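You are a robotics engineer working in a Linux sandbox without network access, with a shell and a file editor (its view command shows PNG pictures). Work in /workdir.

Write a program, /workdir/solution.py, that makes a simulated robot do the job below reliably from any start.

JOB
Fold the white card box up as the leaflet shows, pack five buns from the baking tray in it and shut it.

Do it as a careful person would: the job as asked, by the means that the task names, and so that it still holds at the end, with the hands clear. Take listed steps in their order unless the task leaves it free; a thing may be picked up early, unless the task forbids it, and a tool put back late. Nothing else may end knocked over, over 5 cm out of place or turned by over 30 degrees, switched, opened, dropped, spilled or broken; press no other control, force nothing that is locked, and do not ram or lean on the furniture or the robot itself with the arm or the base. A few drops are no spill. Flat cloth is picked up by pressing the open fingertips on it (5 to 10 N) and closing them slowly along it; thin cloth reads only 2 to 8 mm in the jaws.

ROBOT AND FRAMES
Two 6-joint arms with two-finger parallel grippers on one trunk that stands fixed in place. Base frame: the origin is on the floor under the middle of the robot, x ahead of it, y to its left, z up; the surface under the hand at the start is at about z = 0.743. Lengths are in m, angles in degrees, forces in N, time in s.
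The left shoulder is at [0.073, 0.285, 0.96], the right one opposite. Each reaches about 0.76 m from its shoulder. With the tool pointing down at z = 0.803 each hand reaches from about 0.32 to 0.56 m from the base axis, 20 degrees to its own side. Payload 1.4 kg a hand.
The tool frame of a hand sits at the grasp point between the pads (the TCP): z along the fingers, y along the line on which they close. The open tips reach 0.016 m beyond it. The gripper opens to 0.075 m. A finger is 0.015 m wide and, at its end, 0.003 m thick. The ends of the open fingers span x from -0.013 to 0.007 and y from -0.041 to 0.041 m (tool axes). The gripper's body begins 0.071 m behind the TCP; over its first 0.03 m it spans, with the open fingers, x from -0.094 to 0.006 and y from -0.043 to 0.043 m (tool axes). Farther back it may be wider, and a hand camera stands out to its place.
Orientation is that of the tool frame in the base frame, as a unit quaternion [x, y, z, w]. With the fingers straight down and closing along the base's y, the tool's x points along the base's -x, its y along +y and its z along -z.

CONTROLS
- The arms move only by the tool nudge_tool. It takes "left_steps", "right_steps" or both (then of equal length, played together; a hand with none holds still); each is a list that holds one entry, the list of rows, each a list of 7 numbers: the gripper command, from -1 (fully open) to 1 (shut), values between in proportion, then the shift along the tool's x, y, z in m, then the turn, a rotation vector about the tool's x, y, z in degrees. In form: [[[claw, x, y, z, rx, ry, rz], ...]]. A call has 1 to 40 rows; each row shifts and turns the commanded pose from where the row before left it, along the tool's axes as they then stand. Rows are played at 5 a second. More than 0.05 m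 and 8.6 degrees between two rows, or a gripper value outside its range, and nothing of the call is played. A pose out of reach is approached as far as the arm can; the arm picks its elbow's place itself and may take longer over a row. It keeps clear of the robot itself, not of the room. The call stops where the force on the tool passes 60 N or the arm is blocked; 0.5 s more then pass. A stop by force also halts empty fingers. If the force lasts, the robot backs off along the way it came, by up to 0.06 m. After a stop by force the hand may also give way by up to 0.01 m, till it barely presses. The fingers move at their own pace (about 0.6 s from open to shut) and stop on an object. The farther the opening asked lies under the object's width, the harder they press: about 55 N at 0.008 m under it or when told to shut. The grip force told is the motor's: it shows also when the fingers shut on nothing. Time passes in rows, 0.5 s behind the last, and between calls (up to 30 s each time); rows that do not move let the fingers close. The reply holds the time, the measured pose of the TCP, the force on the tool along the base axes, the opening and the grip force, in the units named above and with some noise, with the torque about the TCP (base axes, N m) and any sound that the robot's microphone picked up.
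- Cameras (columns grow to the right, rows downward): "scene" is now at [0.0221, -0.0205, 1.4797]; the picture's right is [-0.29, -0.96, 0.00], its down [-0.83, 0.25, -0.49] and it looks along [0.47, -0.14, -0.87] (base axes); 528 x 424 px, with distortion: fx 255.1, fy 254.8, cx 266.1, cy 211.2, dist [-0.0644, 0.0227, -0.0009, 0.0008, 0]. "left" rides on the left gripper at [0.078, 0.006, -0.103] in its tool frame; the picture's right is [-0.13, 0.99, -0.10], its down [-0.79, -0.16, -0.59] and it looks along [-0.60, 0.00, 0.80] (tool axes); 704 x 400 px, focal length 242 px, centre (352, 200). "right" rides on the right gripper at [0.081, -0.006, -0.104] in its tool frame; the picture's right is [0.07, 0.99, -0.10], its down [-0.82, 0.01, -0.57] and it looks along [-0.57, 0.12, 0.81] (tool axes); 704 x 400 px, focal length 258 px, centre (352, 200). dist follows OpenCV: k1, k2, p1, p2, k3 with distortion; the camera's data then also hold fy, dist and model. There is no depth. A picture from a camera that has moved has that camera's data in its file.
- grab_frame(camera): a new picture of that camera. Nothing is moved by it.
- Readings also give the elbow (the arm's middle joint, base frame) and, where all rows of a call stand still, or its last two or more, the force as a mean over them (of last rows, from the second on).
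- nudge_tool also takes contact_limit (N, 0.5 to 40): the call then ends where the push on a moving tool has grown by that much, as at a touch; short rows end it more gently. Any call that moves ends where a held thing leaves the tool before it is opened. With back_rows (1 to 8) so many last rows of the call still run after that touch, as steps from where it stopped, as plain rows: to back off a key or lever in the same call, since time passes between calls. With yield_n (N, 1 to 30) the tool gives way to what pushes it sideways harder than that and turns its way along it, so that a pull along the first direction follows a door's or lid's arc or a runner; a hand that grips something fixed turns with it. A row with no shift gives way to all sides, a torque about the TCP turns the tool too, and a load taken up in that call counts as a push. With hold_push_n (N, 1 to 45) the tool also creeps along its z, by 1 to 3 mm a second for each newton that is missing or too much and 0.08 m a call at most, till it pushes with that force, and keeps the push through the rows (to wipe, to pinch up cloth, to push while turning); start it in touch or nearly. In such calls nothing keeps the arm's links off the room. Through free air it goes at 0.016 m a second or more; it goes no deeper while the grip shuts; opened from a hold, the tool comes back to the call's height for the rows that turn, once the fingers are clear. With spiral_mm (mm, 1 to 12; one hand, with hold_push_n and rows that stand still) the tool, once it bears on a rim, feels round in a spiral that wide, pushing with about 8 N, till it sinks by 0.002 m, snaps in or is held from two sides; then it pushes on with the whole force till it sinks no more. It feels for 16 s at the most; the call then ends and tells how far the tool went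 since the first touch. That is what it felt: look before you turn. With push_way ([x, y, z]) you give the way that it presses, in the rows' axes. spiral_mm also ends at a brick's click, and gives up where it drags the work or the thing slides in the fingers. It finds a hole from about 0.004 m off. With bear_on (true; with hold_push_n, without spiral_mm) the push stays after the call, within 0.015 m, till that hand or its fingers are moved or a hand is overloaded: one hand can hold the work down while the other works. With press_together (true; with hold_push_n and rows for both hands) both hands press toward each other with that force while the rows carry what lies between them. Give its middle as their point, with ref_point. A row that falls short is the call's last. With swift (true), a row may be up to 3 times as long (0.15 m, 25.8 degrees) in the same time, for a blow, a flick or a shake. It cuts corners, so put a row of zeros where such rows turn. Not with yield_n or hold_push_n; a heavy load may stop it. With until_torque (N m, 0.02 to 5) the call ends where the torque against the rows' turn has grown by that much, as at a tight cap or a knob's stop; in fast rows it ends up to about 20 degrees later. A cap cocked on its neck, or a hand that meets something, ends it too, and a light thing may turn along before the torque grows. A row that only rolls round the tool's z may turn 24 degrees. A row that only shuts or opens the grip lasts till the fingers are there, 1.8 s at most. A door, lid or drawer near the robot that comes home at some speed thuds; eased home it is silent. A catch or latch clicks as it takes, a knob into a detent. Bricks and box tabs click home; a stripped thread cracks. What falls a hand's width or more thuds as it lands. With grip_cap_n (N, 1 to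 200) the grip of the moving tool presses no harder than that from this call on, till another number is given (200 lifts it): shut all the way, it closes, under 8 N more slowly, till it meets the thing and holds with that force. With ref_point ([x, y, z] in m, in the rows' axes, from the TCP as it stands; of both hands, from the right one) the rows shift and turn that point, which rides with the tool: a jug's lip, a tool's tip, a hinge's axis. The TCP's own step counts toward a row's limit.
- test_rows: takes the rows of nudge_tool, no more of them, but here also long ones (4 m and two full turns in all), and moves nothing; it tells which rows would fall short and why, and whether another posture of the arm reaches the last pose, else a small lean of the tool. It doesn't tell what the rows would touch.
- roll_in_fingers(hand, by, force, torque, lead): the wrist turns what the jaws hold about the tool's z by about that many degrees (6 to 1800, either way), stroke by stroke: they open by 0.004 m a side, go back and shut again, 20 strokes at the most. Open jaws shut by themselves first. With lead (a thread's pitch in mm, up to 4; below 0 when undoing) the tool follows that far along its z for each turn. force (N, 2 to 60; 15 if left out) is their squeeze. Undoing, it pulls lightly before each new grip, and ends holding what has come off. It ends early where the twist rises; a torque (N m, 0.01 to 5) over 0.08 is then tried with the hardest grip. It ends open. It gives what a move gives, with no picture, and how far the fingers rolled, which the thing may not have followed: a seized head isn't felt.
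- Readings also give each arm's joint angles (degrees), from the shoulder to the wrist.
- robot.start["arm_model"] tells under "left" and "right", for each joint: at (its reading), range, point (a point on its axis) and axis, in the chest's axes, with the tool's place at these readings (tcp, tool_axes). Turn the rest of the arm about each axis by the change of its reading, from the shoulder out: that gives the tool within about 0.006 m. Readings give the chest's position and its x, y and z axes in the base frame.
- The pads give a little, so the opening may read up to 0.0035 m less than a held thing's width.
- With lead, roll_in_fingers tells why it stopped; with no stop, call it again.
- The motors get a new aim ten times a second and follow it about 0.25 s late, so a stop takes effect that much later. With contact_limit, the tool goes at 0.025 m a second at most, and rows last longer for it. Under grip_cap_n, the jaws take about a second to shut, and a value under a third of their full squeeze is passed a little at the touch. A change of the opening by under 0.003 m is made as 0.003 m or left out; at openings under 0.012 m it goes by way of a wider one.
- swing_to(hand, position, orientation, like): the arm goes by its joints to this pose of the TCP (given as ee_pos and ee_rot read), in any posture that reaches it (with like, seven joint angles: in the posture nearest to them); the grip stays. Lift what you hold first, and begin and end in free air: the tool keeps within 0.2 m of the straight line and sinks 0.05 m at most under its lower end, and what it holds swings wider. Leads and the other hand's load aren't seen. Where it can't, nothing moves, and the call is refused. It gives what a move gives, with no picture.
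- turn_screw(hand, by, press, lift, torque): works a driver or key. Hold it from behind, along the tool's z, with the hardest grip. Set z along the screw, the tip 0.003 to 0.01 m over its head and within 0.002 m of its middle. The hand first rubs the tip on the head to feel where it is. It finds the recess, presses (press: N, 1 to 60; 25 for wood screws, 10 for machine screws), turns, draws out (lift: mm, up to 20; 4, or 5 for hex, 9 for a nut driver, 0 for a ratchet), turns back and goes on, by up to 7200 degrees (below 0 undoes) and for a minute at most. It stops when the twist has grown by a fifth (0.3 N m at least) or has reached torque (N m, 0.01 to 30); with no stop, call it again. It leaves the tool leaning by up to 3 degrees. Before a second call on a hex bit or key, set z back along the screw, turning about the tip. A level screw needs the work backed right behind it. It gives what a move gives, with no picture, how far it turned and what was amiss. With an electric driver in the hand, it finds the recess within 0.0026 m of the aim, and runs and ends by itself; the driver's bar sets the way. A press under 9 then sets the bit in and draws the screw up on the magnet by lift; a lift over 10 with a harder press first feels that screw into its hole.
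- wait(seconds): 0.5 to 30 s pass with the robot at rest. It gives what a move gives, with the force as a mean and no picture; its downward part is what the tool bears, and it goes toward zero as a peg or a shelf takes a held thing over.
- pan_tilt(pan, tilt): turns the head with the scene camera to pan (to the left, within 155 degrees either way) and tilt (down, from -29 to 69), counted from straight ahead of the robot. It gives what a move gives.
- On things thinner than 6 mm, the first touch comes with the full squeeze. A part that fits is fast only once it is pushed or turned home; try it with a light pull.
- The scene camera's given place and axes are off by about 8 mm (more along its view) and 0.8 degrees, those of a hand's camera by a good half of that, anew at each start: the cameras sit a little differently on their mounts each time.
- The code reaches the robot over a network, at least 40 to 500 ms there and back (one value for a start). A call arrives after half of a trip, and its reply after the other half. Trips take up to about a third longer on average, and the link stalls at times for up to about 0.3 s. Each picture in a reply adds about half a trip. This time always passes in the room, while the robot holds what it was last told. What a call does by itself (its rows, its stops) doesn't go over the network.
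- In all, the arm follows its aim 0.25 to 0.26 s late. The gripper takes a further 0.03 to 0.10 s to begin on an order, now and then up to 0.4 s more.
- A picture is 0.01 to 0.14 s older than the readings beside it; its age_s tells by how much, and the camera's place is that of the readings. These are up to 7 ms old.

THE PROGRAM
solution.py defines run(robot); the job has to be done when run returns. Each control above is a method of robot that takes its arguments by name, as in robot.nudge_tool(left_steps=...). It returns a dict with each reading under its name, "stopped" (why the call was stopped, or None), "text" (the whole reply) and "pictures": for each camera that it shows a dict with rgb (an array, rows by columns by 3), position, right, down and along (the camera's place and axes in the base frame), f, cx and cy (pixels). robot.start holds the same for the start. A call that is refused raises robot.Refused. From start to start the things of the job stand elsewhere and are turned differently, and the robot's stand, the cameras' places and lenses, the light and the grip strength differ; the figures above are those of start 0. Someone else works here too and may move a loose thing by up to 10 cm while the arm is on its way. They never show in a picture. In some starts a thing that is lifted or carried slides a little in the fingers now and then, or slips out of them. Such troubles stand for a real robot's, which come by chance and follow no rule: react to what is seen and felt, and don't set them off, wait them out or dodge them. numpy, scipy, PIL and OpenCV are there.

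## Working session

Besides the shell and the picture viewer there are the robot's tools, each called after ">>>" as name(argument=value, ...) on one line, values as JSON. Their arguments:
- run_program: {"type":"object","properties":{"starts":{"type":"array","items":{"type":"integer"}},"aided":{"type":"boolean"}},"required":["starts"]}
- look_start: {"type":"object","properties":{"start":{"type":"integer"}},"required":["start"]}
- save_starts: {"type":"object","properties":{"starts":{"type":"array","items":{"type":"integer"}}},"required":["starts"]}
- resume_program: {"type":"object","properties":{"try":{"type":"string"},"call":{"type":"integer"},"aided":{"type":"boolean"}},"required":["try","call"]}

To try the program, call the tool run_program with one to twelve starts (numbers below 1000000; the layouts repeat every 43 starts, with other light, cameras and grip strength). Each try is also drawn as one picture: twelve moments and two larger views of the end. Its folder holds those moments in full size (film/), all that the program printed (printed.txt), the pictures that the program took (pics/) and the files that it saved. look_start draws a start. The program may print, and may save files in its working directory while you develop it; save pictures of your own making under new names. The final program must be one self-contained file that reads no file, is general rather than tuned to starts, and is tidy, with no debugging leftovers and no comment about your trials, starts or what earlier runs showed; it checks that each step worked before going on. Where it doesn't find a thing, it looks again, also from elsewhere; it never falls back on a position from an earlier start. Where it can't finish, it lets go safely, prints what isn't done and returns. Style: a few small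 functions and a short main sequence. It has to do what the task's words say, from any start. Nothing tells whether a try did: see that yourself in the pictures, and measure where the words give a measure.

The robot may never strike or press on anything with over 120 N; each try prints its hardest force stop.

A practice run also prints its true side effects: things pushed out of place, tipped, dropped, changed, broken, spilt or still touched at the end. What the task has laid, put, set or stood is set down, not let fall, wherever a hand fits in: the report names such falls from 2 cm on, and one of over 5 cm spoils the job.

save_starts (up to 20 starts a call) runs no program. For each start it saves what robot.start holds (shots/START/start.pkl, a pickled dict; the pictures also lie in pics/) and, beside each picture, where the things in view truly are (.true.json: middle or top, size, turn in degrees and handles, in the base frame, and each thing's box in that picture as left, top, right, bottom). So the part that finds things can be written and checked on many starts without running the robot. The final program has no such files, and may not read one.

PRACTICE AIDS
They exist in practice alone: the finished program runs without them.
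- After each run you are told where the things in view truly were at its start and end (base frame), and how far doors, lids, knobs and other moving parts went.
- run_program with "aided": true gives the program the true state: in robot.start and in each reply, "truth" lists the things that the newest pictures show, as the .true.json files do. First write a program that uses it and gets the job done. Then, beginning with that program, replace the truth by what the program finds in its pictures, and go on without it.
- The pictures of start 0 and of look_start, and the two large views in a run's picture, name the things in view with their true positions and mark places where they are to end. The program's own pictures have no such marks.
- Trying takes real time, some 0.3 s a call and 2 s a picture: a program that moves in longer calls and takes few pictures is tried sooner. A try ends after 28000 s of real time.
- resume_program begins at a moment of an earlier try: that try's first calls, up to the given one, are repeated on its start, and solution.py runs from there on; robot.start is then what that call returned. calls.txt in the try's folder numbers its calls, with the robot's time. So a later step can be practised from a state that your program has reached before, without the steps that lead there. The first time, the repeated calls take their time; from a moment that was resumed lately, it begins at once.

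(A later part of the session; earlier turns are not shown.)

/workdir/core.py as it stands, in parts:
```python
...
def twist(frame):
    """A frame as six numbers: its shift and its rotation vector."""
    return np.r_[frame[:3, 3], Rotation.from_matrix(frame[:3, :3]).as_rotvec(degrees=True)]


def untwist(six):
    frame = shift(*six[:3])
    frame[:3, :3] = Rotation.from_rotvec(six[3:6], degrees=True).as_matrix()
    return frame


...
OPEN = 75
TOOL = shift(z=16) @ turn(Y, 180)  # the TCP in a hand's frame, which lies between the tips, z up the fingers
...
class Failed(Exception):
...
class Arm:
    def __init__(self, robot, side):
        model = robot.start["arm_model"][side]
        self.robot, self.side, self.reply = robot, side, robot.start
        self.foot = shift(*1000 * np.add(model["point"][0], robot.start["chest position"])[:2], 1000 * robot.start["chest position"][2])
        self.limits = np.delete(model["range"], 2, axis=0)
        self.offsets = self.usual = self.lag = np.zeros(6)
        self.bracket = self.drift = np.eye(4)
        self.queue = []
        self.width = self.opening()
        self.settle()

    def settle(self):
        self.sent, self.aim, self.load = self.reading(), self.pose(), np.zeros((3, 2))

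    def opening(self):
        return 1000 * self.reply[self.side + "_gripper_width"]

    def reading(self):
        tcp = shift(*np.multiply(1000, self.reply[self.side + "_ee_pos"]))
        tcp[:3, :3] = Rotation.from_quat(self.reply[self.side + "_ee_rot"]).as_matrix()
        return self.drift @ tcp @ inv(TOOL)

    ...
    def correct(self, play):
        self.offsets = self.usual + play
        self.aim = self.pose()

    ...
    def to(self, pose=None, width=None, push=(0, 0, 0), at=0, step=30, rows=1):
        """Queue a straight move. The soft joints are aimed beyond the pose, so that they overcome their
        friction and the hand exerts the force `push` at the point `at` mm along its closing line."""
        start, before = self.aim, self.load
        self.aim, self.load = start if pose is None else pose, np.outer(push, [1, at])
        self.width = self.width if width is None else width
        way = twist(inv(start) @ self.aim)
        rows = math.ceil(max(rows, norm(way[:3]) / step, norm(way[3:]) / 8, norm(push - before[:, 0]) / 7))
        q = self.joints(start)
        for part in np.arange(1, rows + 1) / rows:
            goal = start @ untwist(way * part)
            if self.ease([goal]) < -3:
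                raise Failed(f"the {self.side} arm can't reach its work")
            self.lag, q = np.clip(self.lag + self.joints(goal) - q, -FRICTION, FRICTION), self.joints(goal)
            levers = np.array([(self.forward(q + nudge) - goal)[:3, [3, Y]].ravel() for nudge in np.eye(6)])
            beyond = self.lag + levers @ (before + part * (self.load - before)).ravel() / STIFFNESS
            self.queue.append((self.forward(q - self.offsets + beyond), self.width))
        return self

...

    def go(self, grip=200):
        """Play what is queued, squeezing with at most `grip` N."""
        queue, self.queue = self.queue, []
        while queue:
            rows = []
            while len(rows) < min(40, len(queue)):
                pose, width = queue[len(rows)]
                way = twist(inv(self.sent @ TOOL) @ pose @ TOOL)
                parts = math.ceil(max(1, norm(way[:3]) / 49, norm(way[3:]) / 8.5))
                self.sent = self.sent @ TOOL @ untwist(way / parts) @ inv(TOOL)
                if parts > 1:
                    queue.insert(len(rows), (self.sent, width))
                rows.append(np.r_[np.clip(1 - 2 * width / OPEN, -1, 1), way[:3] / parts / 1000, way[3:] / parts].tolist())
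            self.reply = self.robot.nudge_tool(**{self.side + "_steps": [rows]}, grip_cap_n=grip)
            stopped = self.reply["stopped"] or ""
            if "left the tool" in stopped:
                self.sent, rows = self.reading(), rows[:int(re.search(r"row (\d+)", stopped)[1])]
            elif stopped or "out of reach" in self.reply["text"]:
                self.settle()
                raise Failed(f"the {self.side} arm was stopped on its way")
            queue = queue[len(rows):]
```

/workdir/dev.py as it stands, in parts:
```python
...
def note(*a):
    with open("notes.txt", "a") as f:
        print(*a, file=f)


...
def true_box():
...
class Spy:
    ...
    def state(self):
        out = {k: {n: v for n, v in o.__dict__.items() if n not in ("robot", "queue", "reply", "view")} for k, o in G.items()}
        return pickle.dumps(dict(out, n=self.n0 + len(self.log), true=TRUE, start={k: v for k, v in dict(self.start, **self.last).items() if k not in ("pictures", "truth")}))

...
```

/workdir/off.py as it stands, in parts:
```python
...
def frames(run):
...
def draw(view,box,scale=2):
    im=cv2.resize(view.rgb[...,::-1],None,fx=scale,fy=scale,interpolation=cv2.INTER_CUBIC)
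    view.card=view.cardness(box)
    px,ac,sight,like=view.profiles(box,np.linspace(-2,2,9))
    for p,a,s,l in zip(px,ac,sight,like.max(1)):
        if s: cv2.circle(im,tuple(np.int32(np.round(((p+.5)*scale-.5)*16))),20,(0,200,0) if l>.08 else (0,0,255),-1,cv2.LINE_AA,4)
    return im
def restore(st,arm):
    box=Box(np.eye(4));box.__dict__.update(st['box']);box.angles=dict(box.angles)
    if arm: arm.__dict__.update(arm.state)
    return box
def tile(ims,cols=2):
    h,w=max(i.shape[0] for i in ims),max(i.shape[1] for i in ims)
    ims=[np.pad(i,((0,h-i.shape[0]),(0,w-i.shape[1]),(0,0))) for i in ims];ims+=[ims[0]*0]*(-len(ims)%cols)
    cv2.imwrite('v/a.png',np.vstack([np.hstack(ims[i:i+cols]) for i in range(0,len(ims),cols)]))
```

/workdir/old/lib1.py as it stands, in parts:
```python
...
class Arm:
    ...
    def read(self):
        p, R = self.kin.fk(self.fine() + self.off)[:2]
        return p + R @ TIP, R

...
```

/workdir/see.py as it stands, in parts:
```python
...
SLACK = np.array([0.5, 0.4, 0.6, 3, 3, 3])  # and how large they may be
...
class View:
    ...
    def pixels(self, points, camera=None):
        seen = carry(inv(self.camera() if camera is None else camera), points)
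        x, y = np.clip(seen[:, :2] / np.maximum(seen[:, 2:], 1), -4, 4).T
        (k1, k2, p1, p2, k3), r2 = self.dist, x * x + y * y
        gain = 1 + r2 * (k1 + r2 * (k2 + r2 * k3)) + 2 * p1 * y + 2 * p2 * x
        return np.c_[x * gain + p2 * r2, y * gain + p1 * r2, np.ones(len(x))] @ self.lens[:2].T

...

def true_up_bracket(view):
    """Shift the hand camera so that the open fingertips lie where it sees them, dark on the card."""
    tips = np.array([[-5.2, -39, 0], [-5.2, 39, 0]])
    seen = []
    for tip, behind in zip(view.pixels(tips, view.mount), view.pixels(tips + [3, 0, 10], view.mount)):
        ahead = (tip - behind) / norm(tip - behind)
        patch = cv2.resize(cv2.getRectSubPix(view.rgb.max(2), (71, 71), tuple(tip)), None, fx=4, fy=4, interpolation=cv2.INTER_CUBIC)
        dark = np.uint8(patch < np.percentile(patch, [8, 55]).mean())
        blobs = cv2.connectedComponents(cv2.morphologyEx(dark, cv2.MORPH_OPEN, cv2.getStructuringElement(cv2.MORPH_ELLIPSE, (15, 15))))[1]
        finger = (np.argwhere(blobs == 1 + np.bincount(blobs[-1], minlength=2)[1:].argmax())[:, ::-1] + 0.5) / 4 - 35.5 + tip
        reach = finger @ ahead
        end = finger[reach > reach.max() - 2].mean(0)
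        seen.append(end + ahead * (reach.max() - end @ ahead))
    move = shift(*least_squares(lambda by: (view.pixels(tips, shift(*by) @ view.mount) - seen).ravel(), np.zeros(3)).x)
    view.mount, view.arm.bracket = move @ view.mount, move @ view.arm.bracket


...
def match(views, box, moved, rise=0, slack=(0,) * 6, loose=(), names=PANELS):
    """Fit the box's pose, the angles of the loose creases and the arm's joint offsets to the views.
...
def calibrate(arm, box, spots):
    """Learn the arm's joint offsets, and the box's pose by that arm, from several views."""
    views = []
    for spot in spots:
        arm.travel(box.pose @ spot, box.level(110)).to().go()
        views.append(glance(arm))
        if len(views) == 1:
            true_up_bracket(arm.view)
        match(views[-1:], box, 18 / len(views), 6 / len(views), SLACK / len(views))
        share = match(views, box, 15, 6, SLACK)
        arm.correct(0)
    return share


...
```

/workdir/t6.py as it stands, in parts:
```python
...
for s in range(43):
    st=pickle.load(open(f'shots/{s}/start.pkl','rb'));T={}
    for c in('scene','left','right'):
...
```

```bash
cd /workdir && cat fold.py && cat e13.py && cat e15.py && cat dev.py && cat mk.py && cat show.py ov.py crop.py j.py off.py
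```

```text
# ---------------------------------------------------------------- folding

def park(arm):
    side = np.sign(arm.foot[Y, 3])
    arm.travel(shift(250, 500 * side, 960) @ turn(Z, 40 * side), 930).go()


def leans(*angles, rolls=(0, 180)):
    """Turns of the hand about its closing line, either way round, that keep the camera high."""
    ways = [turn(Y, angle) @ turn(Z, roll) for angle in angles for roll in rolls]
    return [way for way in ways if way[Z, X] < sin(26)]


def stance(spot, tilt, width):
    """The hand with one tip planted on a spot, tilted about that tip."""
    return spot @ turn(X, tilt) @ shift(0, width / 2)


def lever(arm, box, name, along, way, goal, reach, start, most=32):
    """One stroke: plant a tip inside the crease, catch the panel's edge with the other finger and tilt."""
    inside = min(69 - reach * cos(start), reach - 5)
    spot = box.crease(name) @ shift(along, -inside, 1.5)
    shut = 2 + inside * sin(goal) / sin(goal - most)

    def move(tilt, width, claw, rows=1):
        press = min(25, 3500 / (30 + 240 * abs(sin(tilt))))
        arm.to(stance(spot, tilt, width) @ way, claw, press, -way[Y, Y] * width * (0.375 if tilt < 0 else 0.5), rows=rows)

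    low, grip, claw = (-2.5, 13, 40) if start < 8 else (0, 8, 40 if start < 30 else shut)
    arm.travel(stance(spot, low, OPEN) @ shift(z=8) @ way, box.level(80)).to(stance(spot, low, OPEN) @ way, step=4)
    move(low, OPEN, OPEN)
    move(low, OPEN, OPEN, rows=3)
    move(low, 69, claw, rows=2)
    arm.go(grip)
    for tilt in [*np.arange(low, 0, 0.5), *np.linspace(0, most, 6)]:
        slant = math.degrees(math.asin(min(1, sin(start) + 0.9 * inside * sin(tilt) / reach)))
        width = max(shut, inside * cos(tilt) + reach * cos(slant))
        move(tilt, width, claw)
    if claw == shut:
        move(most, width, claw, rows=3)
        arm.go(grip)
        width = arm.opening()
        if width < inside * cos(most) + reach / 3:
            width = shut
            move(most, width, claw, rows=3)
            move(most, width, claw, rows=20)
            arm.go(grip)
    else:
        arm.go(grip)
    for part in (0.25, 0.5, 0.75, 1):
        opened = width + (OPEN - width) * min(1, 1.5 * part)
        move(most * (1 - 0.8 * part), opened, opened)
    arm.to().to(shift(z=15) @ arm.aim).to().go()
    return width == shut


def crease(arm, box, name, along, goal, enough):
    """Lever a panel up to `goal` degrees, stroke by stroke, till it springs back no further than `enough`."""
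    spot = box.crease(name) @ shift(along, -25, 1.5)
    way = arm.handiest([stance(spot, -3, OPEN), stance(spot, 0, OPEN) @ shift(z=80), stance(spot, 32, OPEN), stance(spot, 32, 20)], leans(0, 10, -10, 20, -20))
    for _ in range(8):
        lever(arm, box, name, along, way, goal, depth(name), box.angles[name])
        look(arm, box, [name])
        if box.angles[name] > enough:
            return
    raise Failed(f"the {name} would not fold")


def slide(arm, box, goal):
    """Take the box by a raised side and slide it to the goal."""
    holds = [inv(box.pose) @ box.panel(name) @ shift(along, 32) @ turn(X, -90) @ turn(X, (90 - box.angles[name]) / 2) @ way
             for way in leans(0, 15, -15) for along in (0, 45, -45) for name in ("left side", "right side") if box.angles[name] > 55]
    hold = arm.handiest([box.pose, goal, shift(z=50) @ box.pose, shift(z=50) @ goal], holds)
    arm.travel(box.pose @ hold, box.level(80), 30).to(width=0, rows=4).go(30)
    start, way = box.pose, twist(inv(box.pose) @ goal)
    for part in np.linspace(0, 1, 5):
        arm.to(start @ untwist(way * part) @ shift(z=1) @ hold, step=15)
    arm.to().to(width=30, rows=3).to(arm.aim @ shift(z=45)).to(width=OPEN, rows=2).go(30)
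    box.pose = goal
    look(arm, box)


def pin(arm, box, spots):
    """Hold the box down with shut fingers, at the first of these spots that comes easily."""
    spot = box.pose @ arm.handiest([box.pose, shift(z=70) @ box.pose], spots)
    arm.travel(shift(z=12) @ spot, box.level(70), 0).to(spot, step=4).to(press=12).go(30)


def fold_ear(arm, box, name, peak=150):
    up = np.sign(PANELS[name][2][1][0] + PANELS[name][2][2][0])
    spots = [carry(box.crease(name) @ turn(X, angle), [up * 36, 36, -8]) for angle in np.linspace(box.angles[name] - 20, peak, 12)]
    heading = twist(box.pose)[5]
    poses = [shift(*spot) @ turn(Z, heading - 90) for spot in spots]
    way = turn(Y, -22) @ shift(-3)
    arm.travel(poses[0] @ way, box.level(75), 0)
    for pose in poses:
        arm.to(pose @ way)
    arm.to(rows=22).go(30)
    arm.to(poses[-3] @ way).to(shift(z=30) @ arm.aim).go(30)


def main(robot, L, R):
    park(L), park(R)
    box = survey(robot, L)
    crease(L, box, "left side", 30, 142, 66)
    slide(L, box, shift(410, 230, box.level(0)))
    crease(L, box, "right side", -30, 142, 66)
    robot.mark("sides")
    L.travel(box.pose @ shift(0, 150, 130) @ turn(Z, -90), 0).go()
    bring_in(R, box, [shift(0, -170, 80) @ turn(Z, 80) @ turn(Y, -15), shift(-110, -120, 130) @ turn(X, 15) @ turn(Z, 20)])
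    robot.mark("right in")
    for x, names in ((60, ("left front ear", "left back ear")), (-60, ("right back ear", "right front ear"))):
        pin(R, box, [shift(x, -180, 1.5) @ turn(Z, 75) @ turn(Y, -22) @ shift(5)])
        for name in names:
            look(L, box)
            fold_ear(L, box, name)
            L.to(width=OPEN, rows=3).go()
            look(L, box, [name])
            robot.mark(name)


def bite(L, box, name, along, press=24, grip=10, tilts=(-2.5, 3, 8, 11, 14, 17), claws=(40,) * 9, at=0.5):
    inside = 70 - depth(name)
    spot = box.crease(name) @ shift(along, -inside, 1.5)
    way = L.handiest([stance(spot, 0, OPEN), stance(spot, 30, OPEN)], leans(0, 10, -10, 20, -20))
    L.travel(stance(spot, 0, OPEN) @ shift(z=90) @ way, box.level(90)).to().go()
    read_box(glance(L), box)
    spot = box.crease(name) @ shift(along, -inside, 1.5)
    low = tilts[0]
    def move(tilt, width, claw, rows=1):
        L.to(stance(spot, tilt, width) @ way, claw, (0, 0, -press), -way[Y, Y] * width * at, rows=rows)
    L.travel(stance(spot, low, OPEN) @ shift(z=8) @ way, box.level(20))
    L.to(stance(spot, low, OPEN) @ way, step=4)
    move(low, OPEN, OPEN)
    L.go(grip)
    out = []
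    w = 69
    for tilt, claw in zip(tilts, claws):
        move(tilt, w, claw)
        L.go(grip)
        w = L.opening()
        out.append(f"{tilt}: {L.opening():.1f} {L.reply['left_grasp_force']:.0f}N {TRUE[name]['now']:.1f}")
        if w < 48: break
    print(press, grip, " | ".join(out))
    move(0, 75, 75, 3)
    L.to().to(shift(z=15) @ L.aim).to().go()
    print("rest", TRUE[name]['now'])
    box.angles[name] = TRUE[name]['now']


def main(robot, L, R):
    box = G["box"]
    for name, along, kw in [("left side", 30, dict(press=45, grip=22)), ("left lid wing", 100, dict(press=45, grip=200, claws=(64, 64, 61, 61, 58, 58))), ("right side", -30, dict(press=45, grip=200, claws=(64, 64, 61, 61, 58, 58)))]:
        try:
            print(name)
            bite(L, box, name, along, **kw)
        except Failed as e:
            print(e); L.queue = []; L.settle()


import pickle, base64, traceback
np.set_printoptions(precision=1, suppress=True, linewidth=170)
RESUME = None
G = {}
SHORT = {"left side": "Ls", "right side": "Rs", "left front ear": "LF", "right front ear": "RF", "left back ear": "LB", "right back ear": "RB", "front wall": "fw", "wall top": "wt", "inner wall": "iw", "back wall": "bw", "lid": "lid", "left lid wing": "Lw", "right lid wing": "Rw", "lid flap": "fl"}
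LONG = {v: k for k, v in SHORT.items()}
TRUE = {}


def note(*a):
    with open("notes.txt", "a") as f:
        print(*a, file=f)


def take_truth(r):
    for t in r.get("truth", []):
        if t["name"].startswith("white card box"):
            TRUE[t["name"][15:]] = t
    TRUE["now"] = {t["name"][15:] for t in r.get("truth", [])}


def true_box():
    c = np.array(TRUE[""]["centre"]) * 1000
    a = TRUE[""]["yaw"]
    piv = {"front wall": -90, "back wall": 90, "left side": 180, "right side": 0}
    ds = [np.angle(complex(*(np.array(TRUE[k]["pivot"]) * 1000 - c)[:2]) * np.exp(-1j * np.radians(a + v))) for k, v in piv.items() if k in TRUE["now"]]
    box = Box(shift(*c) @ turn(Z, a + np.degrees(np.mean(ds + [0]))))
    for k in SHORT:
        if k in TRUE:
            box.angles[k] = TRUE[k]["now"]
    return box


def truth_text():
    if "" not in TRUE:
        return ""
    t = TRUE[""]
    out = f"box {' '.join(str(round(v * 1000)) for v in t['centre'])} {t['yaw']:.0f}" + (f" tilt {t['tilt']}" if t["tilt"] else "")
    return out + "".join(f" {s}{'' if k in TRUE['now'] else '?'}{TRUE[k]['now']:.0f}" for k, s in SHORT.items() if k in TRUE and abs(TRUE[k]["now"]) > 1.5)


class Spy:
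    def __init__(self, robot):
        self.real, self.start, self.Refused, self.log = robot, dict(robot.start), robot.Refused, []
        self.n0 = 0
        if RESUME:
            self.start = dict(RESUME["start"], **robot.start)
            TRUE.update(RESUME["true"])
            self.n0 = RESUME["n"]
        self.last = self.start
        take_truth(robot.start)

    def state(self):
        out = {k: {n: v for n, v in o.__dict__.items() if n not in ("robot", "queue", "reply", "view")} for k, o in G.items()}
        return pickle.dumps(dict(out, n=self.n0 + len(self.log), true=TRUE, start={k: v for k, v in dict(self.start, **self.last).items() if k not in ("pictures", "truth")}))

    def __getattr__(self, name):
        def call(**kw):
            r = getattr(self.real, name)(**kw)
            take_truth(r) if "truth" in r else 0
            self.log.append(dict(r, call=name))
            words = [self.n0 + len(self.log), name[:4]]
            if "left_ee_pos" in r:
                self.last = r
            else:
                self.log[-1] = dict(self.last, **self.log[-1])
            for side in ("left", "right"):
                if side + "_steps" in kw and name == "nudge_tool" and side in G:
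                    a = G[side]
                    a.reply = r
                    B = G["box"].pose
                    p, g = inv(B) @ a.pose(), inv(B) @ a.aim
                    words[1:] = [f"{r['t']:.0f}s", side[0], np.round(p[:3, 3]).astype(int), "err", np.round(np.r_[(p - g)[:3, 3], twist(p @ inv(g))[3:]]).astype(int), f"w {a.opening():.1f}/{a.width:.0f}"]
            extra = [l for l in r.get("text", "").split("\n") if not l.startswith(("t:", "left_", "right_", "chest", "head", "left joints", "right joints"))]
            if name != "grab_frame":
                note(*words, "|", truth_text(), *extra)
            self.log[-1]["state"] = self.state()
            return r
        return call

    def mark(self, text=""):
        if self.log:
            self.log[-1]["state"] = self.state()
        print(self.n0 + len(self.log), text, truth_text())
        note("##", text)


def run(robot):
    spy = Spy(robot)
    G["left"], G["right"] = Arm(spy, "left"), Arm(spy, "right")
    G["box"] = Box(np.eye(4))
    if RESUME:
        for k in G:
            G[k].__dict__.update({n: v for n, v in RESUME[k].items() if n != "load" or v.shape == (3, 2)})
        for k in ("left", "right"):
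            glance(G[k])
    try:
        main(spy, G["left"], G["right"])
    except Exception:
        print(traceback.format_exc()[-900:])
    finally:
        pickle.dump(spy.log, open("log.pkl", "wb"))


def watched(f):
    def g(arm, box, *a, **k):
        r = f(arm, box, *a, **k)
        if "" in TRUE:
            t = true_box()
            e = twist(inv(t.pose) @ box.pose)
            note("   ", f.__name__, f"{r:.2f}", "pose err", e[[0, 1, 2, 5]], *[f"{SHORT[n]} {box.angles[n]:.0f}/{t.angles[n]:.0f}" for n in SHORT if abs(box.angles[n] - t.angles[n]) > 2.5], "off", arm.offsets - (arm.usual if f.__name__ == "look" else 0))
        else:
            note("   ", f.__name__, f"{r:.2f}", twist(box.pose)[[0, 1, 2, 5]], *[f"{SHORT[n]}{box.angles[n]:.0f}" for n in SHORT if abs(box.angles[n]) > 2.5])
        arm.robot.log[-1]["state"] = arm.robot.state()
        return r
    return g


look, calibrate = watched(look), watched(calibrate)
import sys,pickle,base64
files=[a for a in sys.argv[1:] if a.endswith('.py')];rest=[a for a in sys.argv[1:] if not a.endswith('.py')]
src=''.join(open(f).read() for f in ['core.py','see.py']+files[:-1]+['dev.py',files[-1]])
if 'true_calibrate' in open(files[-1]).read(): src+='\nOLD={}\nexec(%r,OLD)\n'%(open('lib0.py').read()+open('vis1.py').read())
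if rest:
    log=pickle.load(open(f'runs/{rest[0]}/log.pkl','rb'))
    st=[l['state'] for l in log if pickle.loads(l['state'])['n']==int(rest[1])][0]
    src+='\nRESUME=pickle.loads(base64.b64decode(%r))\n'%base64.b64encode(st)
open('solution.py','w').write(src)
compile(src,'s','exec')
import sys,pickle,numpy as np
r=sys.argv[1];a,b=int(sys.argv[2]),int(sys.argv[3])
log=pickle.load(open(f'runs/{r}/log.pkl','rb'))
N={pickle.loads(l['state'])['n']:l for l in log}
on=False
for line in open(f'runs/{r}/notes.txt'):
    w=line.split()
    if w and w[0].isdigit():
        n=int(w[0]);on=a<=n<=b
        if on:
            s={'l':'left','r':'right'}.get(w[2]) if len(w)>2 else None
            print(line.rstrip()[:230],*(['F',np.round(N[n][s+'_force']).astype(int),N[n][s+'_grasp_force']] if s else []))
    elif on: print(line.rstrip()[:200])
exec(open('off.py').read())
ims=[]
for a in sys.argv[1:]:
    if '_' in a: F={f[0]['n']:f for f in frames(a)};continue
    st,cam,arm,p=F[int(a)];box=restore(st,arm)
    v=View(p,arm)
    if not arm and box.pose[2,3]==0: box=find_blank(v)[0]
    ims.append(draw(v,box,1) if arm else draw(v,box,2)[250:650,150:854])
tile(ims)
import sys,pickle,numpy as np,cv2
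r=sys.argv[1];ns=[int(a) for a in sys.argv[3:]];x0,y0,x1,y1,s,cols=map(int,sys.argv[2].split(','))
log=pickle.load(open(f'runs/{r}/log.pkl','rb'))
N={pickle.loads(l['state'])['n']:l for l in log}
ims=[]
for n in ns:
    p=list(N[n]['pictures'].values())[0]
    im=cv2.resize(np.asarray(p['rgb'])[y0:y1,x0:x1,::-1],None,fx=s,fy=s,interpolation=cv2.INTER_CUBIC)
    cv2.putText(im,str(n),(4,16),0,.5,(0,0,255));ims.append(im)
ims+=[ims[0]*0]*(-len(ims)%cols)
cv2.imwrite('v/a.png',np.vstack([np.hstack(ims[i:i+cols]) for i in range(0,len(ims),cols)]))
import sys,pickle,numpy as np
for a in sys.argv[1:]:
    if '_' in a:
        N={pickle.loads(l['state'])['n']:l for l in pickle.load(open(f'runs/{a}/log.pkl','rb'))};print(a);continue
    s='right' if a[0]=='r' else 'left'
    l=N[int(a.strip('r'))]
    print(a,l[s+'_joint angles'],l[s+'_force'],l[s+'_ft_torque'],l[s+'_gripper_width'],l[s+'_grasp_force'])
import pickle,sys,time,types
exec(open('core.py').read()+open('see.py').read()+open('dev.py').read())
def frames(run):
    log=pickle.load(open(f'runs/{run}/log.pkl','rb'))
    for l in log:
        if l['call']=='grab_frame':
            st=pickle.loads(l['state'])
            TRUE.clear();TRUE.update(st['true'])
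            cam=list(l['pictures'])[0]
            arm=None
            if cam!='scene':
                arm=Arm(types.SimpleNamespace(start=st['start']),cam)
                arm.state=st[cam]
            yield st,cam,arm,l['pictures'][cam]
def draw(view,box,scale=2):
    im=cv2.resize(view.rgb[...,::-1],None,fx=scale,fy=scale,interpolation=cv2.INTER_CUBIC)
    view.card=view.cardness(box)
    px,ac,sight,like=view.profiles(box,np.linspace(-2,2,9))
    for p,a,s,l in zip(px,ac,sight,like.max(1)):
        if s: cv2.circle(im,tuple(np.int32(np.round(((p+.5)*scale-.5)*16))),20,(0,200,0) if l>.08 else (0,0,255),-1,cv2.LINE_AA,4)
    return im
def restore(st,arm):
    box=Box(np.eye(4));box.__dict__.update(st['box']);box.angles=dict(box.angles)
    if arm: arm.__dict__.update(arm.state)
    return box
def tile(ims,cols=2):
    h,w=max(i.shape[0] for i in ims),max(i.shape[1] for i in ims)
    ims=[np.pad(i,((0,h-i.shape[0]),(0,w-i.shape[1]),(0,0))) for i in ims];ims+=[ims[0]*0]*(-len(ims)%cols)
    cv2.imwrite('v/a.png',np.vstack([np.hstack(ims[i:i+cols]) for i in range(0,len(ims),cols)]))
```

View /workdir/start0/pics/000_scene.png

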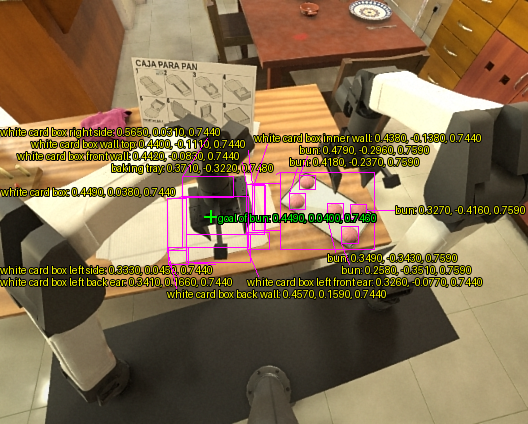

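```bash
cd /workdir && ls v pics old runs runs/026_start7 | head -120; cat shots/7/pics/*scene*.true.json | head -c 6000
```

```text
old:
cal.pkl
cal1.py
cal2.py
e1.py
e2.py
e3.py
e4.py
e5.py
e6.py
e7.py
lib1.py
mk.py
reach.py

pics:

runs:
004_start0
005_start0
006_start0
007_start0
008_start0
008_start43
008_start9
009_start0
009_start13
009_start23
010_start0
010_start23
011_start23
011_start26
012_start13
012_start15
013_start13
013_start15
013_start23
014_start3
014_start7
015_start15
015_start39
016_start3
016_start7
017_start15
017_start7
018_start3
018_start7
019_start1
019_start7
020_start1
020_start3
020_start7
020_start8
021_start1
021_start23
021_start3
021_start7
021_start8
022_start7
022_start8
023_start3
023_start8
024_start7
024_start8
025_start8
026_start7
026_start8
027_start8
028_start8
029_start8
030_start8
031_start8
032_start8
033_start8
034_start7
035_start8

runs/026_start7:
calls.txt
film
film.png
log.pkl
notes.txt
pics
printed.txt
solution.py

v:
a.png
b.png
f1.png
f10.png
f11.png
f12.png
f13.png
f14.png
f15.png
f16.png
f2.png
f3.png
f4.png
f5.png
f6.png
f7.png
f8.png
f9.png
m0.png
m1.png
{"time_s": 0.0, "things": [{"name": "white card box", "centre": [0.414, 0.245, 0.733], "size": [0.183, 0.193, 0.003], "yaw": -1.0, "tilt": 0, "foot_top_z": [0.731, 0.734], "box": [123, 225, 188, 283]}, {"name": "bun", "centre": [0.472, -0.262, 0.748], "size": [0.052, 0.055, 0.026], "yaw": 77.0, "tilt": 0, "foot_top_z": [0.735, 0.761], "box": [302, 214, 314, 229]}, {"name": "white card box inside", "top": [0.414, 0.246, 0.734], "size": [0.156, 0.156], "yaw": -1.0}, {"name": "bun", "centre": [0.467, -0.172, 0.748], "size": [0.052, 0.055, 0.026], "yaw": -101.0, "tilt": 0, "foot_top_z": [0.735, 0.761], "box": [272, 218, 288, 233]}, {"name": "bun", "centre": [0.406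, -0.224, 0.748], "size": [0.052, 0.055, 0.026], "yaw": 42.0, "tilt": 0, "foot_top_z": [0.735, 0.761], "box": [290, 231, 307, 248]}, {"name": "bun", "centre": [0.528, -0.089, 0.748], "size": [0.052, 0.055, 0.026], "yaw": -33.0, "tilt": 0, "foot_top_z": [0.735, 0.761], "box": [246, 206, 262, 219]}, {"name": "bun", "centre": [0.431, -0.041, 0.748], "size": [0.052, 0.055, 0.026], "yaw": 81.0, "tilt": 0, "foot_top_z": [0.735, 0.761], "box": [234, 229, 252, 246]}, {"name": "white card box front wall", "centre": [0.412, 0.123, 0.733], "moves": "turns", "axis": [-1.0, 0.01, 0.0], "pivot": [0.413, 0.148, 0.733], "now": -0.0, "shut_open": [90.0, 0.0], "box": [185, 225, 203, 277]}, {"name": "white card box left front ear", "centre": [0.296, 0.124, 0.733], "handles": [[0.306, 0.101, 0.733]], "moves": "turns", "axis": [-1.0, 0.01, 0.0], "pivot": [0.296, 0.153, 0.733], "now": -0.0, "shut_open": [90.0, 0.0], "box": [184, 275, 205, 292]}, {"name": "white card box wall top", "centre": [0.412, 0.096, 0.733], "moves": "turns", "axis": [-1.0, 0.01, 0.0], "pivot": [0.412, 0.099, 0.733], "now": -0.0, "shut_open": [90.0, 0.0], "box": [201, 225, 204, 275]}, {"name": "baking tray", "centre": [0.461, -0.153, 0.736], "size": [0.171, 0.273, 0.01], "yaw": -12.0, "tilt": 0, "foot_top_z": [0.731, 0.741], "box": [232, 205, 316, 254]}, {"name": "white card box inner wall", "centre": [0.412, 0.068, 0.733], "handles": [[0.411, 0.052, 0.733]], "moves": "turns", "axis": [-1.0, 0.01, 0.0], "pivot": [0.412, 0.092, 0.733], "now": 0.0, "shut_open": [90.0, 0.0], "box": [203, 225, 220, 274]}, {"name": "white card box left side", "centre": [0.297, 0.246, 0.733], "moves": "turns", "axis": [0.01, 1.0, 0.0], "pivot": [0.322, 0.246, 0.733], "now": 0.0, "shut_open": [90.0, 0.0], "box": [122, 275, 185, 299]}, {"name":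 "white card box right front ear", "centre": [0.528, 0.121, 0.733], "handles": [[0.524, 0.098, 0.733]], "moves": "turns", "axis": [-1.0, 0.01, 0.0], "pivot": [0.529, 0.15, 0.733], "now": -0.0, "shut_open": [90.0, 0.0], "box": [187, 214, 204, 226]}, {"name": "white card box right side", "centre": [0.53, 0.243, 0.733], "moves": "turns", "axis": [-0.01, -1.0, 0.0], "pivot": [0.505, 0.244, 0.733], "now": 0.0, "shut_open": [90.0, 0.0], "box": [133, 215, 187, 230]}, {"name": "white card box back wall", "centre": [0.415, 0.366, 0.733], "moves": "turns", "axis": [1.0, -0.01, 0.0], "pivot": [0.415, 0.341, 0.733], "now": -0.0, "shut_open": [90.0, 0.0], "box": [107, 230, 133, 283]}]}
```

```bash
cd /workdir && python3 show.py 026_start7 60 80; cat > t10.py <<'E'
exec(open('off.py').read())
F={f[0]['n']:f for f in frames('026_start7')}
st,cam,arm,p=F[70];box=restore(st,arm)
print(twist(box.pose),twist(true_box().pose),box.angles)
views=[];ims=[]
for n in (70,72):
    st,cam,a,p=F[n]
    arm.reply=st['start']
    v=View(p,arm);views.append(v)
    if n==70:
        true_up_bracket(v);print('bracket',twist(arm.bracket))
    print(match(views[-1:], box, 18 / len(views), 6 / len(views), SLACK / len(views)))
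    print(match(views, box, 15, 6, SLACK),twist(box.pose),arm.usual)
tile([draw(v,box,1) for v in views])
E
python3 t10.py
```

```text
60 161s l [99 33 93] err [-1  3 -2  0  0  0] w 74.5/75 | box 404 232 733 1 Ls68 Rs42 F [ 0  1 -1] 0.0
    look 0.82 pose err [-3.9  1.1  0.6  0.1] off [-0.   0.1  0.1  0.1  0.   0. ]
62 166s l [92 30 -2] err [-2  0 -3  0  0  0] w 69.0/23 | box 404 232 733 1 Ls68 Rs45 F [ 1 -1 23] 5.0
63 169s l [65 30  4] err [-9  0 -7 -1  2  0] w 29.4/23 | box 404 232 733 1 Ls68 Rs121 F [-2  0 21] 0.0
64 174s l [63 31  3] err [-6  1 -5 -1  1  0] w 24.6/23 | box 404 232 733 1 Ls68 Rs133 F [ 1 -1 20] 2.3
65 176s l [93 32 19] err [-3  2 -1  0  1  0] w 75.0/75 | box 404 232 733 1 Ls68 Rs76 F [ 0  0 -1] 0.0
66 178s l [96 31 96] err [-1  1  1  0  0  0] w 75.0/75 | box 404 232 733 1 Ls68 Rs76 F [ 2  0 -1] 0.1
    look 0.73 pose err [-4.9  1.   0.6  0.5] off [-0.   0.1  0.1  0.2  0.   0. ]
## sides
68 181s l [ -2 151 128] err [-2  1 -2  0  0  0] w 75.0/75 | box 404 232 733 1 Ls68 Rs76 F [ 1 -1  0] 0.1
69 188s r [  -3 -170   78] err [-3  0 -2  0  0  0] w 75.0/75 | box 404 232 733 1 Ls?68 Rs?76 F [-1 -1  0] 0.2
71 191s r [-111 -121  128] err [-1 -1 -2  0  0  0] w 75.0/75 | box 404 232 733 1 Ls68 Rs?76 F [2 2 0] 0.0
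    calibrate 0.65 pose err [14.2 17.5 -6.4 -3.3] off [-0.2 -0.2 -0.4  1.4 -3.9 -3.7]
## right in
73 196s r [  58 -177   13] err [-3 -1 10  0  0  0] w 0.0/0 | box 404 232 733 1 Ls?68 Rs76 F [ 0  1 16] 16.0
74 198s l [ -5  83 128] err [-3  3 -2  0  1  0] w 75.0/75 | box 404 232 733 1 Ls?68 Rs76 F [-2  1  0] 0.0
    look 0.84 pose err [-0.5  1.3  0.6  0.1] off [ 0.  -0.  -0.  -0.   0.1 -0. ]
76 207s l [-91 -68  42] err [-9 -4  0 -2  2  0] w 0.0/0 | box 421 240 733 -5 Ls85 Rs76 F [ 0 -2  1] 27.3
77 208s l [-91 -68  42] err [-9 -4  0 -2  2  0] w 0.0/0 | box 421 240 733 -5 Ls85 Rs76 F [-1 -1  0] 27.2
78 209s l [-73 -79  78] err [-1  1  3  0  0  0] w 0.0/0 | box 421 240 733 -5 Ls68 Rs76 F [-2  1 -1] 27.9
79 211s l [-72 -79  78] err [0 1 3 0 0 0] w 75.0/75 | box 421 240 733 -5 Ls68 Rs76 F [1 0 0] 0.1
80 212s l [ -70 -119   95] err [ 3 31  0  0  0  0] w 75.0/75 | box 421 240 733 -5 Ls68 Rs76 left hand out of reach, approached as far as the arm can: row 3 (row 3: the arm would meet the other arm; short by 0.006 m and 0.0 degrees F [-1  2  0] 0.1
[399.1 232.9 733.6   0.    0.    1.2] [404.  232.  733.    0.    0.    0.7] {'base': 0.0, 'left side': np.float64(68.05044175171949), 'right side': np.float64(73.93423460479805), 'left front ear': 0.0, 'right front ear': 0.0, 'left back ear': 0.0, 'right back ear': 0.0, 'front wall': 0.0, 'wall top': 0.0, 'inner wall': 0.0, 'back wall': 0.0, 'lid': 0.0, 'left lid wing': 0.0, 'right lid wing': 0.0, 'lid flap': 0.0}
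bracket [ 21.3   6.  -19.6   0.    0.    0. ]
0.8387978142076503
0.8387978142076503 [396.9 251.  724.9   0.    0.    1.2] [ 0.1 -0.3 -0.3  2.1 -2.8  0.1]
0.5799180327868853
0.6509758897818599 [418.  249.7 726.6   0.    0.   -2.6] [-0.2 -0.2 -0.4  1.4 -3.9 -3.7]
```

View /workdir/v/a.png

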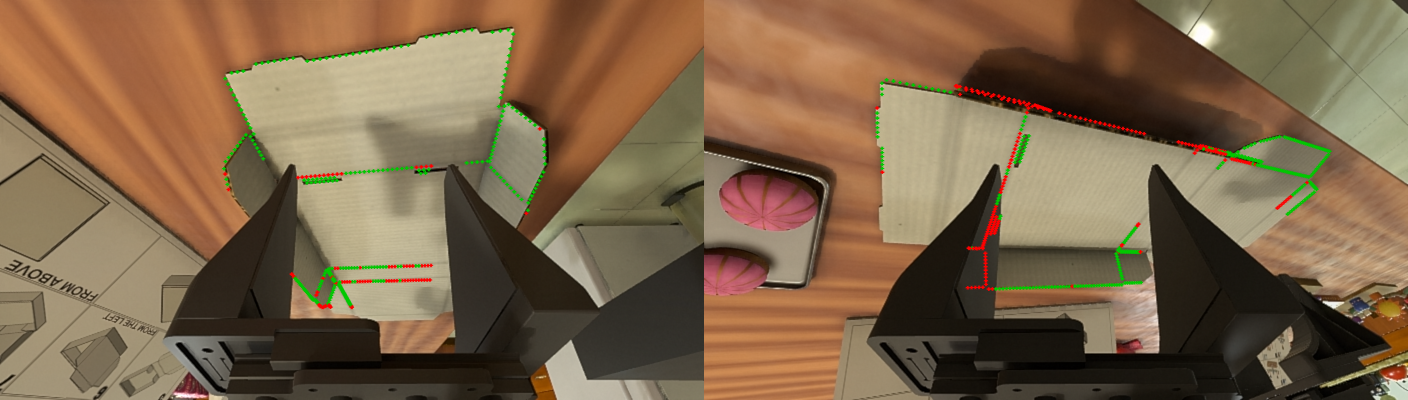

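```bash
cd /workdir && cat > t11.py <<'E'
exec(open('off.py').read())
import glob
F={f[0]['n']:f for f in frames('026_start7')}
st,cam,arm,p=F[70];box=restore(st,arm)
v=View(p,arm)
tips = np.array([[-5.2, -39, 0], [-5.2, 39, 0]])
print(v.pixels(tips,v.mount),twist(v.mount))
true_up_bracket(v)
print(v.pixels(tips,v.mount))
ims=[]
for s in range(0,24):
    S=pickle.load(open(f'shots/{s}/start.pkl','rb'))
    for side in ('left','right'):
        arm=Arm(types.SimpleNamespace(start=S),side)
        v=View(S['pictures'][side],arm)
        a=v.pixels(tips,v.mount)
        try: true_up_bracket(v)
        except Exception as e: print(e)
        b=v.pixels(tips,v.mount)
        im=np.ascontiguousarray(v.rgb[...,::-1])
        for q in a: cv2.circle(im,tuple(np.int32(q)),2,(0,0,255),-1)
        for q in b: cv2.circle(im,tuple(np.int32(q)),2,(0,255,0),-1)
        im=im[110:220,250:490].copy()
        cv2.putText(im,f'{s}{side[0]} {twist(arm.bracket)[:3]}',(2,12),0,.4,(255,0,0))
        ims.append(im)
tile(ims,6)
E
python3 t11.py
```

```text
[[282.5 164.1]
 [442.9 165.2]] [-85.3  -5.5 119.6 103.3 104.1  38.3]
[[249.9 146.1]
 [450.8 147.6]]
```

View /workdir/v/a.png

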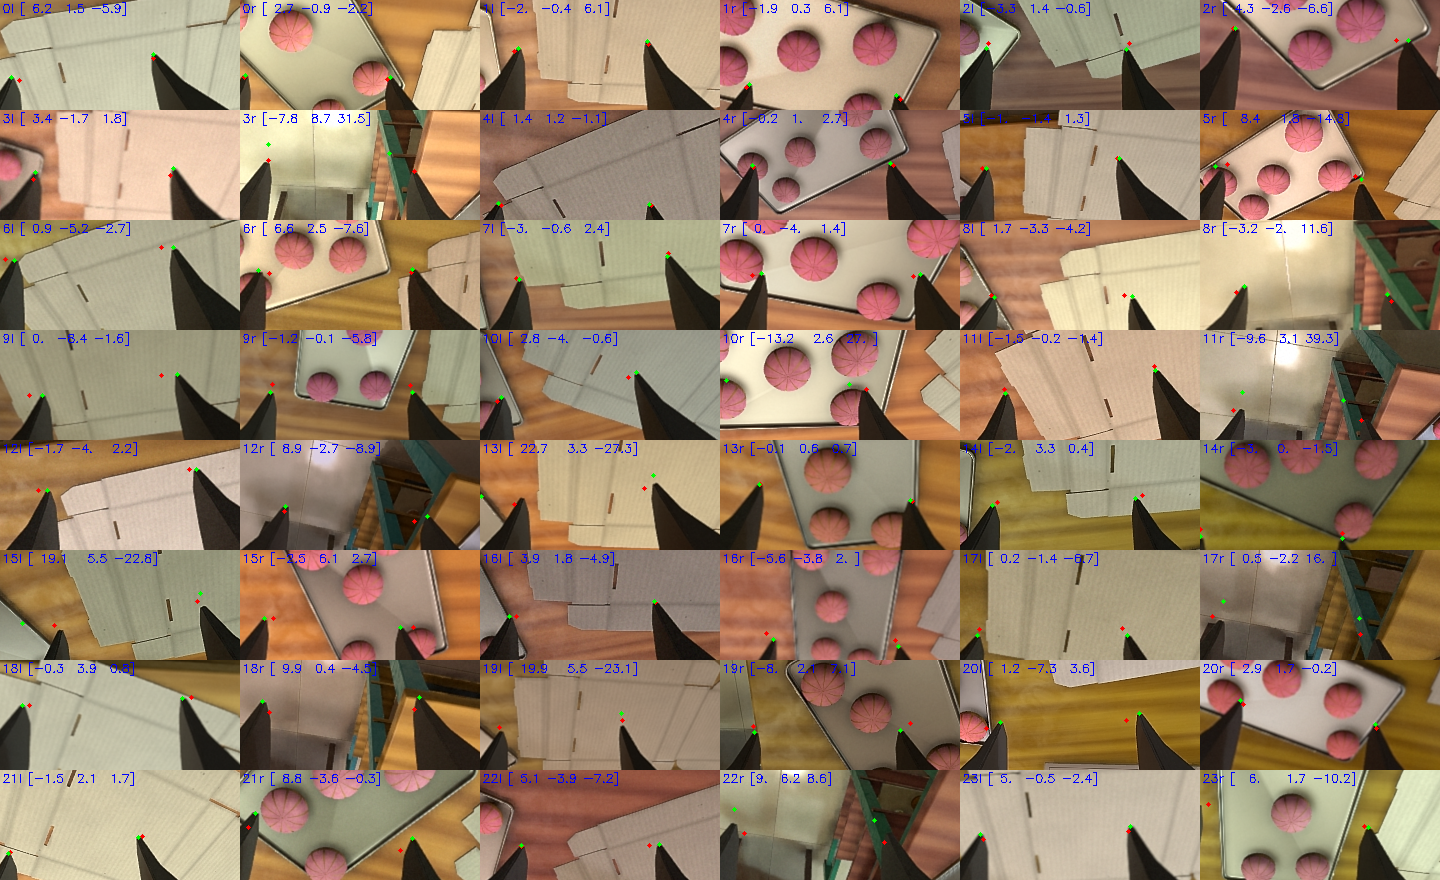

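```bash
cd /workdir && cp fold.py fold2.py && python3 - <<'E'
import re
s=open('core.py').read()
s=s.replace('''        self.queue = []
        self.width = self.opening()
        self.settle()

    def settle(self):
        self.sent, self.aim, self.load = self.reading(), self.pose(), np.zeros((3, 2))
''','''        self.sent, self.width = self.reading(), self.opening()
        self.forget()

    def forget(self):
        self.queue, self.aim, self.load = [], self.pose(), np.zeros((3, 2))

    def fail(self, why):
        self.forget()
        raise Failed(f"the {self.side} arm {why}")
''')
s=s.replace('''raise Failed(f"the {self.side} arm can't reach its work")''','''self.fail("can't reach its work")''')
i=s.index('    def go(self')
s=s[:i]+'''    def go(self, grip=200):
        """Play what is queued, squeezing with at most `grip` N."""
        while self.queue:
            rows, sent = [], self.sent
            while len(rows) < min(40, len(self.queue)):
                pose, width = self.queue[len(rows)]
                way = twist(inv(sent @ TOOL) @ pose @ TOOL)
                parts = math.ceil(max(1, norm(way[:3]) / 49, norm(way[3:]) / 8.5))
                sent = sent @ TOOL @ untwist(way / parts) @ inv(TOOL)
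                if parts > 1:
                    self.queue.insert(len(rows), (sent, width))
                rows.append(np.r_[np.clip(1 - 2 * width / OPEN, -1, 1), way[:3] / parts / 1000, way[3:] / parts].tolist())
            if self.side + " hand would fall short" in self.robot.test_rows(**{self.side + "_steps": [rows]}):
                self.fail("has no room for its work")
            self.reply, self.sent = self.robot.nudge_tool(**{self.side + "_steps": [rows]}, grip_cap_n=grip), sent
            if self.reply["stopped"]:
                self.sent = self.reading()
                if "left the tool" not in self.reply["stopped"]:
                    self.fail("was stopped on its way")
                rows = rows[:int(re.search(r"row (\\d+)", self.reply["stopped"])[1])]
            del self.queue[:len(rows)]
'''
open('core.py','w').write(s)
s=open('see.py').read()
s=s.replace('''def true_up_bracket(view):
    """Shift the hand camera so that the open fingertips lie where it sees them, dark on the card."""
    tips = np.array([[-5.2, -39, 0], [-5.2, 39, 0]])
    seen = []
''','''def true_up_bracket(arm, views):
    """Shift the hand camera so that the open fingertips lie where it sees them, dark in all the views."""
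    tips, view, seen = np.array([[-5.2, -39, 0], [-5.2, 39, 0]]), views[0], []
    brightest = np.max([view.rgb for view in views], axis=(0, 3))
''').replace('cv2.getRectSubPix(view.rgb.max(2),','cv2.getRectSubPix(brightest,').replace('''    view.mount, view.arm.bracket = move @ view.mount, move @ view.arm.bracket
''','''    arm.bracket = move @ arm.bracket
    for view in views:
        view.mount = move @ view.mount
''')
s=s.replace('''        if len(views) == 1:
            true_up_bracket(arm.view)
        match(views[-1:], box, 18 / len(views), 6 / len(views), SLACK / len(views))
        share = match(views, box, 15, 6, SLACK)
        arm.correct(0)
    return share''','''    true_up_bracket(arm, views)
    for count, view in enumerate(views, 1):
        match([view], box, 20 / count, 8 / count, SLACK / count)
        share = match(views[:count], box, 15, 6, SLACK)
    arm.correct(0)
    return share''')
open('see.py','w').write(s)
s=open('dev.py').read()
s=s.replace('''            r = getattr(self.real, name)(**kw)
''','''            r = getattr(self.real, name)(**kw)
            if name == "test_rows":
                if "every row is in reach" not in r["text"]:
                    note("   TEST", r["text"][:260].replace("\\n", " "))
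                self.log.append(dict(self.last, call=name, pictures={}))
                self.log[-1]["state"] = self.state()
                return r
''')
open('dev.py','w').write(s)
E
cat e16.py; head -c 1500 runs/035_start8/printed.txt; head -20 runs/035_start8/calls.txt | cut -c1-150; python3 - <<'E'
import pickle
log=pickle.load(open('/workdir/runs/035_start8/log.pkl','rb'))
seen=set()
for l in log:
    if l['call']=='test_rows':
        k=tuple(k for k in l if 'hand' in k or 'reach' in k)
        key=(k,'every row' in l['text'])
        if key not in seen: seen.add(key);print({a:l[a] for a in k},'||',l['text'][:300])
E
```

```text
def main(robot, L, R):
    real = robot.real
    def probe(poses):
        rows, at = [], L.sent
        for p in poses:
            w = twist(inv(at @ TOOL) @ p @ TOOL); at = p
            rows.append([-1, *(w[:3] / 1000).tolist(), *w[3:].tolist()])
        return real.test_rows(left_steps=[rows])
    first = True
    for roll in (-90, 90, 0):
        for y in (100, 250, 400, 500):
            out = []
            for x in (260, 300, 340, 400, 500):
                r = probe([shift(x, y, z) @ turn(Z, roll) for z in (800, *range(740, 560, -10))])
                m = re.search(r"row (\d+)", r["text"])
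                if m and first:
                    note({k: v for k, v in r.items() if k != "truth"}); first = False
                out.append(f"{760 - 10 * int(m[1])}{'b' if 'body' in r['text'] else 's' if 'itself' in r['text'] else 'r'}" if m else "ok")
                if not m: ok = r
            note(roll, y, *out)
    note(ok["text"])
1 3.5 s nudge_tool
2 6.5 s nudge_tool
3 7.9 s pan_tilt
4 8.1 s grab_frame
5 14.2 s nudge_tool
6 14.4 s grab_frame
7 20.6 s nudge_tool
8 20.9 s grab_frame
9 25.4 s nudge_tool
10 25.6 s grab_frame
11 26.0 s grab_frame
12 26.3 s grab_frame
13 26.7 s test_rows
14 26.9 s test_rows
15 27.1 s test_rows
16 27.4 s test_rows
17 27.6 s test_rows
18 27.8 s test_rows
19 28.1 s test_rows
20 28.3 s test_rows
```

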